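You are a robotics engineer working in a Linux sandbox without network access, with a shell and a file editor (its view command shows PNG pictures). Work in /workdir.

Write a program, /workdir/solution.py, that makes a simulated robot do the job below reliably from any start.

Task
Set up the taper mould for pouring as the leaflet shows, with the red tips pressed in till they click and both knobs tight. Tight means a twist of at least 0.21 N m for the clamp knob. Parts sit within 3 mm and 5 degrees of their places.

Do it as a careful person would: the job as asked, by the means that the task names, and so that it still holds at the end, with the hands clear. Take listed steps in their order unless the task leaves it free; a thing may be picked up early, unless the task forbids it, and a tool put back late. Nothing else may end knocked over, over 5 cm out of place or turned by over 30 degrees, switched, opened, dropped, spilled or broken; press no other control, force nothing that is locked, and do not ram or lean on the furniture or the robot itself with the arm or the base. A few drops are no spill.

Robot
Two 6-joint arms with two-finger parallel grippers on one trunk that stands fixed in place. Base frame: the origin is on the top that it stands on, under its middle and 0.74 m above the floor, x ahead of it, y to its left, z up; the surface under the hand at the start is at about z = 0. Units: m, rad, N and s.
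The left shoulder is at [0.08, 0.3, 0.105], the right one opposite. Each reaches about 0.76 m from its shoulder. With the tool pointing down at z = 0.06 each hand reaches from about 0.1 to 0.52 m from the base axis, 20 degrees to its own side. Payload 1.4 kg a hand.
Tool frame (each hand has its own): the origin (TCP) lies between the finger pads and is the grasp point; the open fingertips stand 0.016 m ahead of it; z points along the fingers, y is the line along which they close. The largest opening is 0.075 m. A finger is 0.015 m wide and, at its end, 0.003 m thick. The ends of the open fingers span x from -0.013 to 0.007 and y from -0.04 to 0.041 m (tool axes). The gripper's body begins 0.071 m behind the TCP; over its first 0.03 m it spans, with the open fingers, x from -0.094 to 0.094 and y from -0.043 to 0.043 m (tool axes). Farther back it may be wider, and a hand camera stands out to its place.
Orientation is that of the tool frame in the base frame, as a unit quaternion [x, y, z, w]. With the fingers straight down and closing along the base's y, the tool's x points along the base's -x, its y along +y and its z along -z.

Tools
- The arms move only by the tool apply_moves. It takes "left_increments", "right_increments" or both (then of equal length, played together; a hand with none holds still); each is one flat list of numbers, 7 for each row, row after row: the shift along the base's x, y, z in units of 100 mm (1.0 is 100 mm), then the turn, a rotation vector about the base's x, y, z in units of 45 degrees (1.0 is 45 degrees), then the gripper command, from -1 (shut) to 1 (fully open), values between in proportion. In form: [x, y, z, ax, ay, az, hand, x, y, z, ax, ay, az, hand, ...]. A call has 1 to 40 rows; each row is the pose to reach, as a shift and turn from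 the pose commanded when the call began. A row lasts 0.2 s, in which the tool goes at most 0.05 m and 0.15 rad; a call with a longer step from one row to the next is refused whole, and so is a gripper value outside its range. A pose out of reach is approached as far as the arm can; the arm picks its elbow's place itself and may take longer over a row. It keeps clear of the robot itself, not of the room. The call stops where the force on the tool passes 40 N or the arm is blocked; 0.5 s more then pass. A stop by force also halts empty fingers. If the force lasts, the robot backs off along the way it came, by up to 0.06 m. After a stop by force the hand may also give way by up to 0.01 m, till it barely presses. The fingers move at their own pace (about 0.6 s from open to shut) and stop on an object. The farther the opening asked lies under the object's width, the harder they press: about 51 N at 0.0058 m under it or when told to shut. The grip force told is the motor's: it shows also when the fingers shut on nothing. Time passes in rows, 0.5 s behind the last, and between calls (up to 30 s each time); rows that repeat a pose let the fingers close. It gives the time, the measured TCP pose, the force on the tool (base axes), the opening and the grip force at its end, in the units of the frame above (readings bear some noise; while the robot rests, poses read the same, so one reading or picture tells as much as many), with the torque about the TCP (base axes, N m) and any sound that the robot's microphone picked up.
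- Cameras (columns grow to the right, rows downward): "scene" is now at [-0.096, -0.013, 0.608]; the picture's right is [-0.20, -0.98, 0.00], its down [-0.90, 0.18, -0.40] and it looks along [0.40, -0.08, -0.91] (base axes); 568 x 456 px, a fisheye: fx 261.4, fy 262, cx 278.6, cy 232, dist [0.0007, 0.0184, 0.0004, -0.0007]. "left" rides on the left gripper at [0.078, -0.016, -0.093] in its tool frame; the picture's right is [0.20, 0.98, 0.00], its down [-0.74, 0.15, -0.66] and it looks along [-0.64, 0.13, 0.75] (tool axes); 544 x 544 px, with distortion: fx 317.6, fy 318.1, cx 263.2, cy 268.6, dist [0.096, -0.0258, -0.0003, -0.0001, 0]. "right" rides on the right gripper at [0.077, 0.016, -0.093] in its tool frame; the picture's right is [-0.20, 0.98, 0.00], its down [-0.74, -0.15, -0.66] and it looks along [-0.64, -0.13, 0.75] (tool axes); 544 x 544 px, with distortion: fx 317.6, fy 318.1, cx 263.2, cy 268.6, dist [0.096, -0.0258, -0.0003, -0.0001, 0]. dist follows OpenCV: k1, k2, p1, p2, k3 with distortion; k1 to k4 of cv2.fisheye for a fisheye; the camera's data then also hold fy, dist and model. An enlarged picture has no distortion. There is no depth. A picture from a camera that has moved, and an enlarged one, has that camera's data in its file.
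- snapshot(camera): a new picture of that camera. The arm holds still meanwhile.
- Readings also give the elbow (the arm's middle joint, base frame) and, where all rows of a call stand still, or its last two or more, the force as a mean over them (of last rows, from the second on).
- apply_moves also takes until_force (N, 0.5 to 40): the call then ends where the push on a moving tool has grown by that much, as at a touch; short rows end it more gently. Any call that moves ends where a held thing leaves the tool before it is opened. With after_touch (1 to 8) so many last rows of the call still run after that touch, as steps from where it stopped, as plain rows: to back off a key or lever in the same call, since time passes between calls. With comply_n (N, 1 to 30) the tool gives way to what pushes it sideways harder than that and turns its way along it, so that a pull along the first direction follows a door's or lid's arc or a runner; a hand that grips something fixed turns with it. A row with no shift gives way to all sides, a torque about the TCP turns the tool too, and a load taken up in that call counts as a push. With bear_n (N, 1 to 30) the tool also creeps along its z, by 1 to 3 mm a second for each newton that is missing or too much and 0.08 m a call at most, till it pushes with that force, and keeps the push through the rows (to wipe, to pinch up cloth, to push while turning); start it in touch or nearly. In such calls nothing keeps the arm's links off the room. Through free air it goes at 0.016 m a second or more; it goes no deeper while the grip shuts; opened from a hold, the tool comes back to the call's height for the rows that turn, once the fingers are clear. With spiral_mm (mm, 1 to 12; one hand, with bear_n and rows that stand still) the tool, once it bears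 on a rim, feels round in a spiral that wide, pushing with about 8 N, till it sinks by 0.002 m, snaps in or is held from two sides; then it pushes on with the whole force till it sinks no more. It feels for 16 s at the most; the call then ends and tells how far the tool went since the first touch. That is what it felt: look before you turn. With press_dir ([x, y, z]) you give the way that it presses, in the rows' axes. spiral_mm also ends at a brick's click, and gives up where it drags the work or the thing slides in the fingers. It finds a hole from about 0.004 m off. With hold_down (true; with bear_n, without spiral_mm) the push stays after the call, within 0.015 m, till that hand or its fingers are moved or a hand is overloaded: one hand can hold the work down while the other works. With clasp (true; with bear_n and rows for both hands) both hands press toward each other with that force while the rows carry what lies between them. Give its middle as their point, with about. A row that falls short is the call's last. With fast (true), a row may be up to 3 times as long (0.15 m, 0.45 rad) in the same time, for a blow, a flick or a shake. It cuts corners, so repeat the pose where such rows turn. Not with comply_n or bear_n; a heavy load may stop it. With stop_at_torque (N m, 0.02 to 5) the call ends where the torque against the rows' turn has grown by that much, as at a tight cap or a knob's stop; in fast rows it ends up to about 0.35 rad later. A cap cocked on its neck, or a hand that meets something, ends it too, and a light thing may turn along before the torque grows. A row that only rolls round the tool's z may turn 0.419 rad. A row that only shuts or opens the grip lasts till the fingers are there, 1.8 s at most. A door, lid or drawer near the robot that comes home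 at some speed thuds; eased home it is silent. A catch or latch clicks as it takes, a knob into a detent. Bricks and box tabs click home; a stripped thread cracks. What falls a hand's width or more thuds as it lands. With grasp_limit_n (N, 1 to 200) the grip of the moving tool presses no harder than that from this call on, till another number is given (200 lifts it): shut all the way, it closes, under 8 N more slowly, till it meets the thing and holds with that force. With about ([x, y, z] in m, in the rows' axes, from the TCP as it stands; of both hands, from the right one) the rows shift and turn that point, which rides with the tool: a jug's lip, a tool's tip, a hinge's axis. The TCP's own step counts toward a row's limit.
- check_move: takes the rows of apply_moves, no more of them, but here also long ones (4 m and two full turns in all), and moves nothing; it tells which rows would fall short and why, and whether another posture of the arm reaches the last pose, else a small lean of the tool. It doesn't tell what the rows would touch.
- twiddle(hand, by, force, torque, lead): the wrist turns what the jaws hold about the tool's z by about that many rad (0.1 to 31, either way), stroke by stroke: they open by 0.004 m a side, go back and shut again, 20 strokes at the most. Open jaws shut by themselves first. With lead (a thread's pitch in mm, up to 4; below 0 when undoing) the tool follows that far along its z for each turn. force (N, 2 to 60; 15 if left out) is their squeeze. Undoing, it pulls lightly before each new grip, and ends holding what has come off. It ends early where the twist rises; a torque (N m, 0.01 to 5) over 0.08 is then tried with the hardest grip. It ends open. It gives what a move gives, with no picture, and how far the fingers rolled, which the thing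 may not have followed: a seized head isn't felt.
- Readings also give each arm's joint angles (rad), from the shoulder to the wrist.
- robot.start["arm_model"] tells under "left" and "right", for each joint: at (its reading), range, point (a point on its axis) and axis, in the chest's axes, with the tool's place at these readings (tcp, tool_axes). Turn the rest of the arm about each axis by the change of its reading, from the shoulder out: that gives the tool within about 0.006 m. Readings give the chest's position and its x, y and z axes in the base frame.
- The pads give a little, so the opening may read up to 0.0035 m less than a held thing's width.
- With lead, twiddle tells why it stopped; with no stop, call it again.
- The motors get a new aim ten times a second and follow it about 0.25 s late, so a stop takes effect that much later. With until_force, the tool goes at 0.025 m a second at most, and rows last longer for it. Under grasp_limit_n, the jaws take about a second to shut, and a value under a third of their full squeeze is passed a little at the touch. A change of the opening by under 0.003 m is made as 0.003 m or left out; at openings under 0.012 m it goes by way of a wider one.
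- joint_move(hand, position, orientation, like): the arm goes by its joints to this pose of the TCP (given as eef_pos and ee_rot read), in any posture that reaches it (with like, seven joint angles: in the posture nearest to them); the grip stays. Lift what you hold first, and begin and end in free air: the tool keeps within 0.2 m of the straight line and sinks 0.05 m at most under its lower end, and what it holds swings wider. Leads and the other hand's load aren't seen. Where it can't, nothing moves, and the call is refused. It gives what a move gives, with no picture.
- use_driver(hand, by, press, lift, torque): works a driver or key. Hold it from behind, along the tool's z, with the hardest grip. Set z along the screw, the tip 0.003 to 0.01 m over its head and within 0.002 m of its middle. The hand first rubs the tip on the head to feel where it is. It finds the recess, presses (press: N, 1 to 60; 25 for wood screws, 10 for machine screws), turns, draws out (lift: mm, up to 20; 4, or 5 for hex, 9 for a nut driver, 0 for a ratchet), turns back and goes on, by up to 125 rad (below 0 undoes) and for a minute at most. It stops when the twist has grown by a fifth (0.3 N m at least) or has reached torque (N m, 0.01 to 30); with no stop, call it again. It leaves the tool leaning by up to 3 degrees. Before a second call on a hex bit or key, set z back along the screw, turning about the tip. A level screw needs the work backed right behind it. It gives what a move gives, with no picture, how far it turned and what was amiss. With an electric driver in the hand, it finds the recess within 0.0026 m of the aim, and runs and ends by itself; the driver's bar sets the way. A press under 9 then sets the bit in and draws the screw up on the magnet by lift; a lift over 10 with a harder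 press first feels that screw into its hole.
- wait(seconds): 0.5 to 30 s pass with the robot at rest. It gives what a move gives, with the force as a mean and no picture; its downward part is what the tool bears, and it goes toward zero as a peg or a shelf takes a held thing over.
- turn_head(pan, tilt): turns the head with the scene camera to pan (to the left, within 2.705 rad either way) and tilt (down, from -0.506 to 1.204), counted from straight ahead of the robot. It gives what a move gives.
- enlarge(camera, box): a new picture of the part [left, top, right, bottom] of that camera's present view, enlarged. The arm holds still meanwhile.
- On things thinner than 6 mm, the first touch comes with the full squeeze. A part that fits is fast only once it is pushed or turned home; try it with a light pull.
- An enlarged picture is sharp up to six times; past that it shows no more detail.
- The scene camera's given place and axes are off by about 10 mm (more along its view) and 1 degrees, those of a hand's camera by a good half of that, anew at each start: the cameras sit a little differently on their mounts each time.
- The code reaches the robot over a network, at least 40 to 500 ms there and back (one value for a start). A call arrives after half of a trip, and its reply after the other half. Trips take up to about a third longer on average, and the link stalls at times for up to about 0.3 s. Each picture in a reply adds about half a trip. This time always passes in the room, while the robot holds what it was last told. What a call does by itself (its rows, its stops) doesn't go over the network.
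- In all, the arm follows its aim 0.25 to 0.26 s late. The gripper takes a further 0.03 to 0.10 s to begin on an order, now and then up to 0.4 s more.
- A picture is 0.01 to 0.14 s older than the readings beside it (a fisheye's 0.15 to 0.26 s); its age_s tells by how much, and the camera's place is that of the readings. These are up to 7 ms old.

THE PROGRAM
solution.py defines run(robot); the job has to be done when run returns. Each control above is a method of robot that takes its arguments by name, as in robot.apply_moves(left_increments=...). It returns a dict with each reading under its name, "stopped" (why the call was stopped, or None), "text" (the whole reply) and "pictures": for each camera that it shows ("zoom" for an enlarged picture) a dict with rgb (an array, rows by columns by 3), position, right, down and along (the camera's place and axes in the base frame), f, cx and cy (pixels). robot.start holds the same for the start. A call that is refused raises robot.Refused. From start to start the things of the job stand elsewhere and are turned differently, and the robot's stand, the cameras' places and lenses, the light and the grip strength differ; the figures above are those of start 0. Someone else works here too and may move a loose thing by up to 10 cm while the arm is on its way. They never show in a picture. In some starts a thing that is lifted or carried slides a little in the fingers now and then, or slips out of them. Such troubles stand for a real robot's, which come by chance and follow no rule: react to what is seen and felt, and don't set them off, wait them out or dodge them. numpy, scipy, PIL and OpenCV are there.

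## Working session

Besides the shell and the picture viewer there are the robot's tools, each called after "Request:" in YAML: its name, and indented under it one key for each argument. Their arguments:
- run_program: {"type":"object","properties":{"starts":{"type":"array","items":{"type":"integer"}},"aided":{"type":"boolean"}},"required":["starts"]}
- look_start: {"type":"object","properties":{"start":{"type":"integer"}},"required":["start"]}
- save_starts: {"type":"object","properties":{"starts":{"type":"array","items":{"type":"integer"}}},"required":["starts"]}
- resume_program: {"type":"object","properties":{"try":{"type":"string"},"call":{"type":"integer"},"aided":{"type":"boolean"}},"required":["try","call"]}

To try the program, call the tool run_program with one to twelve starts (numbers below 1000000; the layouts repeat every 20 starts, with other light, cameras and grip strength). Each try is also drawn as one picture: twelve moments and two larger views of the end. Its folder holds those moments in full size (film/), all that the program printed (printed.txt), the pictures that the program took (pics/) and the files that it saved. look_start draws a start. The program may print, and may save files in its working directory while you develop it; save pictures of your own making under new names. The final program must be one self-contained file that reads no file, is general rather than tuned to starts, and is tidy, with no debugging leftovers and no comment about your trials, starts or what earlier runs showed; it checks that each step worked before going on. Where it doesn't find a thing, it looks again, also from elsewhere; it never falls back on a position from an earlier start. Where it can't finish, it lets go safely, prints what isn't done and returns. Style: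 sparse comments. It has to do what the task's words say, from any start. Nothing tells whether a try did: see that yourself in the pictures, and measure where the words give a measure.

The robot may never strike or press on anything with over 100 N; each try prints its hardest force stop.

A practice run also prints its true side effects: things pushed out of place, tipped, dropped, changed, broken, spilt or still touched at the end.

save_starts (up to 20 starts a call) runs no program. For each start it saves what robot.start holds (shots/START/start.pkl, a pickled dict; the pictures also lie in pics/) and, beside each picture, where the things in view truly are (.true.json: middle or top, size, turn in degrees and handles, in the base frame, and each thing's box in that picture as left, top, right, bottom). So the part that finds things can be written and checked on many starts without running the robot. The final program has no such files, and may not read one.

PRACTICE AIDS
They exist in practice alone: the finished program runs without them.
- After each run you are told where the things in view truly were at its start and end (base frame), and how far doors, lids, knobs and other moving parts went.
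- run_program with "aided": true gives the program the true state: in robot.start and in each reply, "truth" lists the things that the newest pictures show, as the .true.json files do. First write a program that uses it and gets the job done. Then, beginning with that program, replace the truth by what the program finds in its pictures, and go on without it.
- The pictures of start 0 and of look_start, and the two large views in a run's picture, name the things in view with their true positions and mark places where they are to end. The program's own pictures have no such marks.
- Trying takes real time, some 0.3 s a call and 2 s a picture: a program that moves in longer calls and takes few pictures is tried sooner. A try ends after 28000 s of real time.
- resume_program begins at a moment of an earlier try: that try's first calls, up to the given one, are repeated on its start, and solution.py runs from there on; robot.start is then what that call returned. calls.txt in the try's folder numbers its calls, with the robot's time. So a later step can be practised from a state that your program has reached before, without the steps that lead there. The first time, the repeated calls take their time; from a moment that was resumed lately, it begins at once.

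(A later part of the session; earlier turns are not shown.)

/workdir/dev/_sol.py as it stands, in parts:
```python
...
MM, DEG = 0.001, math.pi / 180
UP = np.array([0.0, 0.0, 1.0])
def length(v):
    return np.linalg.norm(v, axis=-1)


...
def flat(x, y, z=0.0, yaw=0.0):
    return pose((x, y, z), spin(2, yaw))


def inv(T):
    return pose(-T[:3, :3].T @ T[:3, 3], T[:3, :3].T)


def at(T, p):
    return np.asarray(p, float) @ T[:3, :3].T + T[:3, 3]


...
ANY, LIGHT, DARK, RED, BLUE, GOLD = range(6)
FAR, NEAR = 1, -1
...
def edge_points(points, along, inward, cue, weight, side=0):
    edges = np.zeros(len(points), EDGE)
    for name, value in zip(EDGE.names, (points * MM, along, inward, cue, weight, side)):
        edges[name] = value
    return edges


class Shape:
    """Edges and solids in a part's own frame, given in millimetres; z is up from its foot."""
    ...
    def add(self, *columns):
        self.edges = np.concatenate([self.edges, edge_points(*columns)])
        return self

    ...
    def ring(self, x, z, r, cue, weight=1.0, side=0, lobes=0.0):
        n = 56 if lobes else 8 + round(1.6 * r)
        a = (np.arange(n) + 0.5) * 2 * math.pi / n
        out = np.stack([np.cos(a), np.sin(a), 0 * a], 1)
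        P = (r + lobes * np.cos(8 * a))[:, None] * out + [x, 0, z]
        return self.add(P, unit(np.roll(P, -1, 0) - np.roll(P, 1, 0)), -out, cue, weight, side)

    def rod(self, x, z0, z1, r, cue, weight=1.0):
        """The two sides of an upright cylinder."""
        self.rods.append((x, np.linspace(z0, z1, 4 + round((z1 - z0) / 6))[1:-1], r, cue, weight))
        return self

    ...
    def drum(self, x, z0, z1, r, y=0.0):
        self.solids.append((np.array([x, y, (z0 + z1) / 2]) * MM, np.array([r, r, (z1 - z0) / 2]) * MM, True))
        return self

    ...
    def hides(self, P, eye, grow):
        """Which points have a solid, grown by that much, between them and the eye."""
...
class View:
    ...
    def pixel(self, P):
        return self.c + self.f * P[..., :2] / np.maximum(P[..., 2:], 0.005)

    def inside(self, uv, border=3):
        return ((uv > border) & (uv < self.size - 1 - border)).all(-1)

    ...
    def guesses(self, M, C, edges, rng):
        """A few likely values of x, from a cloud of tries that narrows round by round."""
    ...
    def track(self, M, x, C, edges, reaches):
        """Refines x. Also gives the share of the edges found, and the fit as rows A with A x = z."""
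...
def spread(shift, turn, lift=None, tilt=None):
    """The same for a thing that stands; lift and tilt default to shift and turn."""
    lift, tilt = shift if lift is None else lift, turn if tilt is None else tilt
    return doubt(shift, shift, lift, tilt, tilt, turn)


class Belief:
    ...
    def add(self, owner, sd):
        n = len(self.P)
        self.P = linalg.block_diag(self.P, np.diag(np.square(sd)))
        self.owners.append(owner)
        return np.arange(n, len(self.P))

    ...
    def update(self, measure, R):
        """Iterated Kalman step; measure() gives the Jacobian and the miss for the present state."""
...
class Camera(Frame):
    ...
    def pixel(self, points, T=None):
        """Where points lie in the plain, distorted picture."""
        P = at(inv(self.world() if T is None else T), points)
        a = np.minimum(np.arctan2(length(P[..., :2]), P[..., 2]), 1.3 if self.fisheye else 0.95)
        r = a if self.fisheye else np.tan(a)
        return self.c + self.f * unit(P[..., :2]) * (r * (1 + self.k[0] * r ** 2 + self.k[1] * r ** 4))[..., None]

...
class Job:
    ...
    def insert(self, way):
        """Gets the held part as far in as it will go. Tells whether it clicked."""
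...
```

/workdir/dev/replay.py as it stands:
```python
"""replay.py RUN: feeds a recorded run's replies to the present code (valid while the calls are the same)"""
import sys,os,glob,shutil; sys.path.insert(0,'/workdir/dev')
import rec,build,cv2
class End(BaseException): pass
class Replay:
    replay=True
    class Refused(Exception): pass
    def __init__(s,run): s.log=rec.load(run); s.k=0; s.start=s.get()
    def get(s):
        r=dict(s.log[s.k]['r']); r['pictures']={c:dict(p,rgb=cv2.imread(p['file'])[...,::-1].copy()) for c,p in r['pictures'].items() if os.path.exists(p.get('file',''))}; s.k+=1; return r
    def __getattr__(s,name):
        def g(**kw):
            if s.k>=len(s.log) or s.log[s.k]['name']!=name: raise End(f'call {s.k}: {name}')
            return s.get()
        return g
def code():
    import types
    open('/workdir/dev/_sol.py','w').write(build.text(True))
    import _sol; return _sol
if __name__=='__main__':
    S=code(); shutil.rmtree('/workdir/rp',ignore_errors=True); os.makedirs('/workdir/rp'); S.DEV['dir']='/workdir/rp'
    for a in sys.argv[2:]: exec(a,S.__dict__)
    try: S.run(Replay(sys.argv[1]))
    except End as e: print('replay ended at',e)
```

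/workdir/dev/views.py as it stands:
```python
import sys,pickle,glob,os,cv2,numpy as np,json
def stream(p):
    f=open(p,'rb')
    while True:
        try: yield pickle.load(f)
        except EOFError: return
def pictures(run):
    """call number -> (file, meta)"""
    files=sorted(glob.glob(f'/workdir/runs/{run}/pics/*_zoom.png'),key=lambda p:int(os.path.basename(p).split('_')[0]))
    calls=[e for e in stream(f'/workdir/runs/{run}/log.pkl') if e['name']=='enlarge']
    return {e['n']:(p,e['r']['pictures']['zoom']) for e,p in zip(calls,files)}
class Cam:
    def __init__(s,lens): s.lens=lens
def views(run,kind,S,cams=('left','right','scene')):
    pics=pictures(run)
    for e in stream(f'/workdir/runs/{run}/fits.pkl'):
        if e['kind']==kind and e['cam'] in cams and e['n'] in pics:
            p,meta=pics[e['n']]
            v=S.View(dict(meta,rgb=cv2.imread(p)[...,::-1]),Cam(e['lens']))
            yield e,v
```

```bash
cd /workdir && cat dev/slides.py; cd dev; python3 slides.py 033 2>&1 | tail -50; cd ..; for s in 40 41 42 43 45 46 47 49 50 51 52 58; do echo -n "$s: "; grep -A1 "PLAN tip\|RELAY tip\|shut" runs/033_start$s/notes.txt | grep "shut" | head -7 | awk '{printf "%s ",$4}'; echo; done; grep -h "press\|at grip" runs/033_start4[0-3]/notes.txt | head -60 | cut -c1-150
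```

```text
import sys,glob,re
for run in sys.argv[1:]:
  for p in sorted(glob.glob(f'/workdir/runs/{run}*/notes.txt')):
    L=open(p).read().splitlines(); held=None
    for i,l in enumerate(L):
        if 'in hand' in l: held=l
        m=re.search(r'see#(\d+) (\w+) (\w+) n=.*share=([\d.]+)',l)
        if m and i and m.group(3) in ('tip','tube','brace','trough','knob','bridge','pin'):
            q=re.search(r'see#(\d+) (\w+) (\w+) n=.*share=([\d.]+)',L[i-1])
            if q and q.group(2,3)==m.group(2,3) and L[i-1].split()[0]==l.split()[0] and float(m.group(4))>0.5:
                nxt=next((x for x in L[i:i+12] if 'see#' not in x),'')
                if 'hover' in nxt or 'in hand' in nxt: print(p.split('/')[3],q.group(4),l[:130],'|',nxt[nxt.find(']')+1:].split('F [')[0][:70],nxt[nxt.find('true'):][-50:] if 'true' in nxt else '')
033_start41 0.35 [246 366s]   see#135 left tube n=74 shown=0.86 share=0.85 chi=1 [ 0.2  0.3 -3.8] [0.2 0.2 0. ] |  hover [-0.9 -0.6 62.9] [ 0.3  0.5 -0.3]  true [0.331, 0.032, 0.134] [0.084, 0.184] 0
033_start41 0.17 [279 416s]   see#154 left tube n=78 shown=0.91 share=0.91 chi=3 [  0.7   0.  -12.2] [0.1 0.1 0. ] |  in hand [-1.98 -0.39 -9.26] [-0.09  0.03 -0.05] gap 22.8 true [0.329, true [0.329, 0.372, 0.093] [0.043, 0.143] 0
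033_start42 0.42 [539 873s]   see#274 left knob n=106 shown=0.96 share=0.54 chi=1 [0.2 0.3 0.7] [-0.8 -0.3  0.3] |  in hand [-1.73 -0.   -1.59] [-0.28  0.1  -0.18] gap 32.0 
033_start43 0.32 [78 104s]   see#44 left tip n=45 shown=0.79 share=0.78 chi=3 [-1.2  0.4  0.1] [ 0.4 -0.6 -0. ] |  hover [-1.   1.  15.8] [ 0.5 -0.6 -0.1]  
033_start45 0.42 [164 248s]   see#74 right tip n=49 shown=0.86 share=0.65 chi=6 [-2.3 -1.1  2.4] [0.2 0.9 0. ] |  hover [-2.3 -0.8 18.5] [ 0.3  0.8 -0. ]  
033_start46 0.44 [543 417s]   see#142 left tip n=42 shown=0.75 share=0.58 chi=0 [ 0.5 -0.5 -1.7] [ 0.3  0.2 -0. ] |  in hand [ 0.5   0.07 -0.13] [ 0.25 -0.23 -0.37] gap 27.9 true [0.084, true [0.084, 0.164, 0.024] [0.012, 0.036] 0
033_start47 0.45 [250 327s]   see#140 left tube n=74 shown=0.86 share=0.84 chi=2 [ 0.8 -0.2 -9.3] [-0.2 -0.5  0. ] |  in hand [-2.2  -0.12 -8.34] [ 0.05  1.04 -0.1 ] gap 22.7 
033_start47 0.45 [822 1393s]   see#380 right pin n=38 shown=0.55 share=0.62 chi=1 [ 0.2  0.2 -0.4] [ 0. -0.  0.] |  hover [  0.8   4.3 142.1] [ 2.7 -1.1  0.3]  true [0.262, 0.04, 0.235] [0.158, 0.312] 3
033_start51 0.39 [204 294s]   see#120 left tip n=47 shown=0.81 share=0.82 chi=1 [-0.8 -0.1  0.1] [ 0.5 -0.2 -0. ] |  hover [-2.6 -0.6 14.8] [ 1.  -0.1  0.1]  
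033_start51 0.42 [980 1647s]   see#422 right pin n=29 shown=0.42 share=0.69 chi=8 [ 1.3  2.9 18.6] [ 1.  -0.2 -0. ] |  in hand [12.89  0.56 13.41] [-1.23  0.21  0.41] gap 12.6 
033_start52 0.29 [791 1365s]   see#309 left bridge n=87 shown=0.63 share=0.77 chi=1 [-0.4 -0.3 -2.2] [ 0.   0.9 -0.5] |  hover [-0.2  1.  13.1] [ 0.2  0.5 -0.5]  true [0.284, 0.007, 0.157] [0.15, 0.163] 0
40: 27.7 27.4 27.7 27.7 27.4 27.4 43.1 
41: 27.4 28.7 28.099999999999998 27.900000000000002 27.4 43.1 22.4 
42: 27.4 27.7 27.7 27.7 27.7 27.0 42.8 
43: 27.799999999999997 27.799999999999997 27.799999999999997 28.099999999999998 27.5 42.99999999999999 22.4 
45: 27.799999999999997 27.5 27.7 27.5 27.4 27.4 32.0 
46: 27.900000000000002 28.099999999999998 27.7 27.7 27.900000000000002 27.4 43.1 
47: 28.6 28.400000000000002 28.9 28.099999999999998 27.799999999999997 42.9 23.0 
49: 28.799999999999997 28.0 27.5 28.799999999999997 28.5 42.99999999999999 23.0 
50: 27.099999999999998 26.9 27.4 27.099999999999998 27.099999999999998 31.7 43.2 
51: 27.099999999999998 27.099999999999998 27.799999999999997 26.9 27.7 15.5 42.99999999999999 
52: 28.2 28.5 28.299999999999997 28.6 28.299999999999997 42.99999999999999 22.9 
58: 27.5 27.2 27.2 27.5 27.5 
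[68 134s] at grip [0.96 0.52 1.  ]
[79 154s]   press 12 [-2.3 -0.6 -0.8] [ 0.2  0.1 -0.4] F [-0.9, 1.6, 14.1] Mz -0.01 gap 29.8 ['heard: snap'] true [0.249, -0.122, 0.021] [0.008, 0.035
[161 228s] at grip [-0.06  0.47  0.71]
[176 262s] at grip [1.32 0.2  1.51]
[178 265s] at grip [-1.02  0.12 -0.62]
[189 285s]   press 12 [-1.   2.1  0.4] [0.7 0.1 0.2] F [-1.4, -1.6, 15.3] Mz 0.04 gap 29.5 
[190 287s]   press 19 [-0.9  0.8 -2.3] [0.1 0.3 0.1] F [0.1, 0.9, 15.3] Mz 0.01 gap 29.5 ['heard: snap']
[201 305s] at grip [-1.37 -0.03 -2.11]
[203 308s] at grip [-0.22 -1.28 -0.99]
[214 327s]   press 12 [-0.3  0.9  0.1] [ 0.2 -0.  -0.1] F [-0.1, -0.8, 13.6] Mz 0.0 gap 29.8 ['heard: snap'] true [0.249, -0.202, 0.021] [0.008, 0.033
[225 344s] at grip [-1.04 -0.16 -0.15]
[236 364s]   press 12 [-0.5  0.9  0.7] [ 0.  -0.  -0.1] F [1.1, 0.8, 13.7] Mz -0.02 gap 29.5 
[237 365s]   press 19 [-1.2  0.8 -1.7] [0.1 0.3 0.2] F [-0.5, 0.9, 19.5] Mz 0.01 gap 29.5 ['heard: snap']
[248 381s] at grip [1.09 0.83 0.36]
[259 400s]   press 12 [-0.9  0.4  4.9] [-0.   0.2 -0.1] F [-1.4, -0.3, 18.0] Mz 0.0 gap 29.5 
[260 401s]   press 19 [-1.7  1.  -0.9] [ 0.2  0.3 -0.1] F [2.0, 0.8, 20.5] Mz 0.06 gap 29.5 ['heard: snap']
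[282 432s] at grip [ 0.33 -1.17  1.42]
[284 436s] at grip [ 1.78 -0.23  3.64]
[313 492s] at grip [ 0.32 -0.14  0.67]
[344 552s] at grip [ 0.22 -1.11 -2.66]
[346 556s] at grip [-1.88 -0.69 -1.05]
[380 616s] at grip [ 2.76 -0.82  0.07]
[382 620s] at grip [-2.43 -1.6  -0.41]
[416 679s] at grip [-0.4  -0.78 -0.85]
[449 737s] at grip [ 1.43 -1.57  0.04]
[451 740s] at grip [-0.42  0.35 -0.89]
[490 807s] at grip [-0.3  -0.46  0.  ]
[515 849s] at grip [0.48 0.11 0.9 ]
[573 1046s] at grip [ 1.27  0.51 -0.11]
[637 1309s] at grip [ 0.33 -0.57  1.47]
[639 1312s] at grip [-0.7   0.16 -0.36]
[704 1453s] at grip [-0.03  0.96  2.35]
[706 1457s] at grip [0.27 1.13 0.89]
[809 1620s] at grip [-0.53 -0.71  0.91]
[821 1645s] at grip [ 1.46 -1.01 -0.  ]
[823 1648s] at grip [-3.04  1.26 -1.34]
[74 122s] at grip [ 0.35 -0.19 -0.45]
[85 142s]   press 12 [-0.5  1.6  6.4] [ 0.3 -0.1  0. ] F [0.3, 1.3, 16.6] Mz -0.01 gap 29.5  true [0.335, 0.032, 0.028] [0.016, 0.04] 0
[86 143s]   press 19 [-0.2  0.6  4.5] [ 0.2  0.2 -0.1] F [-0.5, 1.1, 21.5] Mz -0.02 gap 29.5  true [0.335, 0.032, 0.027] [0.015, 0.04] 2
[87 144s]   press 25 [-0.1 -3.2 -5.6] [-1.3  0.2  0. ] F [0.1, 0.2, 24.5] Mz -0.03 gap 29.5 ['heard: snap'] true [0.332, 0.033, 0.02] [0.008, 0.033] 2
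[102 160s] at grip [2.5  0.44 0.64]
[104 163s] at grip [0.78 0.07 0.78]
[115 178s]   press 12 [-1.6 -1.6  1.7] [-0.3  0.4  0.1] F [0.6, 0.6, 14.3] Mz 0.05 gap 29.7  true [0.334, -0.008, 0.024] [0.011, 0.036] 2
[116 180s]   press 19 [-2.4 -1.3 -3. ] [-0.3  0.7  0. ] F [0.5, -0.2, 18.9] Mz 0.09 gap 29.7 ['heard: snap'] true [0.334, -0.008, 0.02] [0.008, 0.032]
[128 200s] at grip [-2.95  1.4  -3.56]
[130 203s] at grip [-0.98  0.24 -1.5 ]
[141 219s]   press 12 [-1.2  1.1  1.2] [0.3 0.2 0.2] F [0.2, 0.5, 16.1] Mz 0.01 gap 30.0 
[142 220s]   press 19 [-1.5  0.7 -2.8] [0.  0.5 0.2] F [-0.8, -0.1, 19.8] Mz 0.06 gap 30.0 ['heard: snap']
[153 233s] at grip [-0.79  1.08 -0.86]
[155 236s] at grip [ 1.01 -0.   -1.26]
[166 252s]   press 12 [-1.2  0.3  1.7] [ 0.3  0.1 -0.2] F [0.2, 0.5, 15.2] Mz -0.03 gap 29.5 
[167 253s]   press 19 [-1.8  0.2 -2.2] [-0.2  0.4  0. ] F [-0.2, -1.0, 19.4] Mz -0.02 gap 29.5 ['heard: snap']
[178 266s] at grip [-0.32  1.27 -0.55]
[189 281s]   press 12 [-1.4 -0.7  1.6] [ 0.  -0.   0.1] F [-1.7, -0.5, 13.1] Mz -0.07 gap 29.5 
[190 283s]   press 19 [-1.9  0.1 -1.8] [-0.2  0.4  0.3] F [0.5, -0.8, 18.6] Mz 0.01 gap 29.5 ['heard: snap']
[210 308s] at grip [-0.15 -0.1   0.46]
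[238 351s] at grip [-0.56 -1.66 -0.5 ]
[240 354s] at grip [ 1.11 -0.72 -0.34]
[274 410s] at grip [ 1.43 -0.37 -0.28]
[276 412s] at grip [1.61 0.81 1.88]
```

```bash
cd /workdir && python3 - <<'E'
import sys; sys.path.insert(0,'dev')
from views import stream
import numpy as np
for run,ns in (('033_start49',(795,796,797)),('033_start40',(837,838))):
  for e in stream(f'runs/{run}/log.pkl'):
    if e['n'] in ns:
        print(e['n'],e['name'],{k:(np.reshape(v,(-1,7)).round(2)[-3:].tolist() if 'incr' in k else v) for k,v in e['kw'].items()})
        print('   ',[l for l in e['r']['text'].splitlines() if 'joint' in l or 'eef' in l or not l.startswith(('left_','right_','chest','head'))])
E
cat dev/t_p.py
```

```text
795 enlarge {'camera': 'scene', 'box': [216, 133, 315, 233]}
    ['5.31 times; it has an f, cx and cy of its own']
796 apply_moves {'right_increments': [[0.54, 1.38, -0.05, 0.01, 0.0, 0.78, 0.15], [0.55, 1.58, -0.05, 0.01, -0.0, 0.89, 0.15], [0.55, 1.67, -0.04, 0.01, -0.0, 0.94, 0.15]]}
    ['time: 1423.9', 'left_eef_pos: [0.2464, 0.4573, 0.5538]', 'left_joint angles: [-0.67, -0.695, 0.0, 1.588, 0.311, 1.595, -0.079]', 'right_eef_pos: [0.3087, -0.2972, 0.538]', 'right_joint angles: [-0.066, -0.702, 0.0, 1.616, 0.333, 1.463, 0.026]', "right joints allow a turn about the tool's z of: [1.745, -1.92]"]
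797 joint_move {'hand': 'right', 'position': [0.3087, -0.2972, 0.538], 'orientation': [-0.017, 0.585, 0.016, 0.811]}
    ['time: 1424.9', 'left_eef_pos: [0.2464, 0.4574, 0.5538]', 'left_joint angles: [-0.67, -0.695, 0.0, 1.588, 0.311, 1.595, -0.079]', 'right_eef_pos: [0.3087, -0.297, 0.538]', 'right_joint angles: [-0.068, -0.702, 0.0, 1.614, 0.333, 1.457, 0.026]']
837 apply_moves {'left_increments': [[-0.27, -4.04, -3.44, 1.2, 1.15, -1.61, -1.0], [-0.47, -4.16, -3.62, 1.27, 1.18, -1.69, -1.0], [-0.54, -4.19, -3.68, 1.3, 1.19, -1.71, -1.0]]}
    ['time: 1675.9', 'left_eef_pos: [0.276, -0.1153, 0.2011]', 'left_joint angles: [1.054, 0.298, 0.0, 1.297, 0.848, 1.361, -0.419]', 'right_eef_pos: [0.3005, -0.3047, 0.5509]', 'right_joint angles: [-0.023, -0.703, 0.0, 1.585, 0.333, 1.566, 0.002]', "left joints allow a turn about the tool's z of: [1.571, -2.443]"]
838 joint_move {'hand': 'left', 'position': [0.276, -0.1153, 0.2011], 'orientation': [0.655, 0.668, -0.2, 0.292]}
    ['time: 1677.2', 'left_eef_pos: [0.2788, -0.1135, 0.2006]', 'left_joint angles: [1.052, 0.298, 0.0, 1.299, 0.848, 1.372, -0.421]', 'right_eef_pos: [0.3005, -0.3046, 0.5509]', 'right_joint angles: [-0.023, -0.703, 0.0, 1.585, 0.333, 1.566, 0.002]']
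"""t_p.py [layouts]: the planner alone on the frozen layouts"""
from replay import *
S=code(); globals().update({k:v for k,v in S.__dict__.items() if not k.startswith('__')}); DEV['dir']='/workdir/rp'
import time,types
LAY=pickle.load(open('/workdir/dev/layouts.pkl','rb'))
def prepared(k):
    job=Job(types.SimpleNamespace(start=pickle.load(open(f'/workdir/shots/{k}/start.pkl','rb')),Refused=KeyError,check_move=lambda **k:dict(text=""))); room=job.room
    room.park=lambda *a:0; room.walls.solids=LAY[k]['walls']
    for kind,g in room.parts.items():
        for b,(T,known) in zip(g,LAY[k]['parts'][kind.name]):
            if known: b.put(T,spread(1,1),b.parent)
    for a in room.arms: a.q=PARK.copy(); a.causes=a.causes_at(a.q); a.calibrated=True
    return job
if __name__=='__main__':
  for k in [int(a) for a in sys.argv[1:]] or range(20):
    job=prepared(k); room=job.room; out=[]; t=time.time()
    def put_down(arm,spots): job.b.put(spots[0],spread(1,1)); out.append(f'RELAY[{job.b.kind.name} {arm.hand[0]} {spots[0][:2,3]}]')
    def pick(arm,body,G,draw): job.b,job.G=body,G
    def place(arm,guide,seat):
        b=job.b; out.append(f'{arm.hand[0]}{180-tilt_of(job.G)/DEG:.0f}'+(f'@{at(job.G,PAD)[0]/MM:.0f}' if b.kind.long else '')+(f'({job.c:.0f})' if job.c>6 else ''))
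        b.put(seat,spread(1,1),guide); b.seated=True
    def note(*a):
        if a[0]=='==== PLAN': job.c=float(a[3].split()[1]); out.extend([f'<{job.c:.0f}>']*(job.c>DEAR and a[1]=='tip'))
    job.put_down,job.pick,job.place,S.note=put_down,pick,place,note; job.finder.search=lambda k:0
    for kind in ORDER:
        if kind is BRACE: job.make_room()
        out.append(kind.name[:3].upper())
        for _ in range(12):
            if not all(b.seated for b in room.parts[kind]):
                try: job.fit(kind)
                except Trouble as e: out.append('**X**'); break
    print(k,*out,'%.0fs'%(time.time()-t),flush=True)
```

```bash
cd /workdir && cp -r src src_033 && cat dev/ed.py && cd dev && cat > x.py <<'E'
import replay,numpy as np,cv2,collections
from views import *
S=replay.code(); globals().update({k:v for k,v in S.__dict__.items() if not k.startswith('__')})
def outline(self, eye):
    facing = ((eye - self.edges["point"]) * self.edges["inward"]).sum(1)*np.sign(eye[2]-self.edges["point"][:,2])
    found = [self.edges[self.edges["side"] * facing >= 0]]
    for (x, zs, r, cue, weight), s in itertools.product(self.rods, (-1, 1)):
        d = eye[:2] / MM - [x, 0]
        a = math.atan2(d[1], d[0]) + s * math.acos(r / max(length(d), r))
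        out = np.array([math.cos(a), math.sin(a), 0])
        found.append(edge_points(r * out + [x, 0, 0] + zs[:, None] * UP, UP, -out, cue, weight))
    return np.concatenate(found)
def pin(cue,w,cue2=ANY):
    s = Shape().drum(0, 134.6, 154, 7).drum(0, 0, 134.6, 1.4).rod(0, 135, 153, 7, cue).rod(0, 0, 130, 1.4, cue2, w)
    return s.ring(0, 153.7, 6.8, cue, 1, FAR).ring(0, 134.8, 6.9, cue, 1, NEAR)
V={'old':(pin(LIGHT,.3),Shape.outline),'flip':(pin(LIGHT,.3),outline),'any':(pin(ANY,.3),outline),'any.6':(pin(ANY,.6),outline),'dark.6':(pin(ANY,.6,DARK),outline)}
rng=np.random.default_rng(0)
res=collections.defaultdict(list)
for run in (41,42,43,45,46,47,49,51,52):
  seen=set()
  for e,v in views(f'033_start{run}','pin',S):
    if e['n'] in seen or e['shown']<0.5: continue
    seen.add(e['n'])
    M=e['M']; C=linalg.block_diag(spread(1.5,1.5,1.5,1.2),1e-4)**2; eye=inv(M)[:3,3]
    row=[]
    for name,(sh,ol) in V.items():
        edges=ol(sh,eye); edges=edges[~sh.hides(edges['point'],eye,-0.0006)]
        if not e['held']: edges=edges[edges['point'][:,2]>0.046]
        edges=edges[v.inside(v.pixel(at(M,edges['point'])))]
        fits=[v.track(M,x,C,edges,(5,3,2,2)) for x in v.guesses(M,C,edges,rng)]
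        f=max(fits,key=lambda f:f[1]); row.append(f[1])
        M2=M@flat(0.018,0.012); fits=[v.track(M2,x,C,edges,(5,3,2,2)) for x in v.guesses(M2,C,edges,rng)]
        res['off',e['cam']=='scene',name].append(max(f[1] for f in fits))
        res['on',e['cam']=='scene',name].append(f[1])
for k,a in sorted(res.items()): print(k,len(a),np.percentile(a,(0,5,25,50,75,95,100)).round(2))
E
python3 x.py
```

```text
def sub(p,a,b):
    p='/workdir/'+(p if '/' in p else __import__('glob').glob(f'/workdir/src/{p}_*.py')[0][9:])
    t=open(p).read(); assert t.count(a)==1,(p,t.count(a),a); open(p,'w').write(t.replace(a,b))
def cut(p,a,b,new):
    p='/workdir/'+(p if '/' in p else __import__('glob').glob(f'/workdir/src/{p}_*.py')[0][9:])
    t=open(p).read(); i=t.index(a); j=t.index(b,i) if b else len(t); open(p,'w').write(t[:i]+new+t[j:])Traceback (most recent call last):
  File "/workdir/dev/x.py", line 30, in <module>
    fits=[v.track(M,x,C,edges,(5,3,2,2)) for x in v.guesses(M,C,edges,rng)]
                                                  ~~~~~~~~~^^^^^^^^^^^^^^^
  File "/workdir/dev/_sol.py", line 515, in guesses
    spread = np.percentile(length(J @ L), 80)
    return _quantile_unchecked(
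        a, q, axis, out, overwrite_input, method, keepdims, weights)
    return _ureduce(a,
                    func=_quantile_ureduce_func,
    ...<5 lines>...
                    overwrite_input=overwrite_input,
                    method=method)
    r = func(a, **kwargs)
    result = _quantile(arr,
                       quantiles=q,
    ...<2 lines>...
                       out=out,
                       weights=wgt)
    slices_having_nans = np.isnan(arr[-1, ...])
                                  ~~~^^^^^^^^^
IndexError: index -1 is out of bounds for axis 0 with size 0
```

```bash
cd /workdir/dev && sed -i 's/^        fits=\[v.track(M,x,C/        if len(edges)<14: continue\n&/' x.py && time python3 x.py
```

```text
('off', False, 'any') 149 [0.19 0.24 0.34 0.44 0.52 0.62 0.87]
('off', False, 'any.6') 149 [0.14 0.21 0.33 0.42 0.49 0.63 0.76]
('off', False, 'dark.6') 149 [0.14 0.19 0.3  0.36 0.44 0.56 0.71]
('off', False, 'flip') 149 [0.01 0.11 0.25 0.33 0.4  0.52 0.57]
('off', False, 'old') 149 [0.11 0.18 0.28 0.36 0.45 0.56 0.6 ]
('off', True, 'any') 46 [0.26 0.31 0.39 0.46 0.6  0.84 0.86]
('off', True, 'any.6') 46 [0.2  0.27 0.34 0.47 0.62 0.75 0.78]
('off', True, 'dark.6') 46 [0.2  0.25 0.3  0.44 0.61 0.93 0.98]
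('off', True, 'flip') 46 [0.17 0.2  0.3  0.39 0.61 0.83 0.9 ]
('off', True, 'old') 46 [0.18 0.22 0.3  0.37 0.55 0.82 0.86]
('on', False, 'any') 149 [0.49 0.71 0.83 0.86 0.92 0.97 1.  ]
('on', False, 'any.6') 149 [0.57 0.76 0.85 0.88 0.93 0.98 1.  ]
('on', False, 'dark.6') 149 [0.35 0.65 0.76 0.82 0.89 0.96 1.  ]
('on', False, 'flip') 149 [0.23 0.32 0.42 0.5  0.57 0.7  0.92]
('on', False, 'old') 149 [0.32 0.39 0.48 0.58 0.66 0.74 0.92]
('on', True, 'any') 46 [0.38 0.4  0.49 0.62 1.   1.   1.  ]
('on', True, 'any.6') 46 [0.48 0.52 0.59 0.67 1.   1.   1.  ]
('on', True, 'dark.6') 46 [0.44 0.48 0.56 0.63 1.   1.   1.  ]
('on', True, 'flip') 46 [0.26 0.28 0.39 0.47 1.   1.   1.  ]
('on', True, 'old') 46 [0.3  0.31 0.37 0.47 1.   1.   1.  ]
real	1m32.806s
user	1m31.215s
sys	0m1.575s
```

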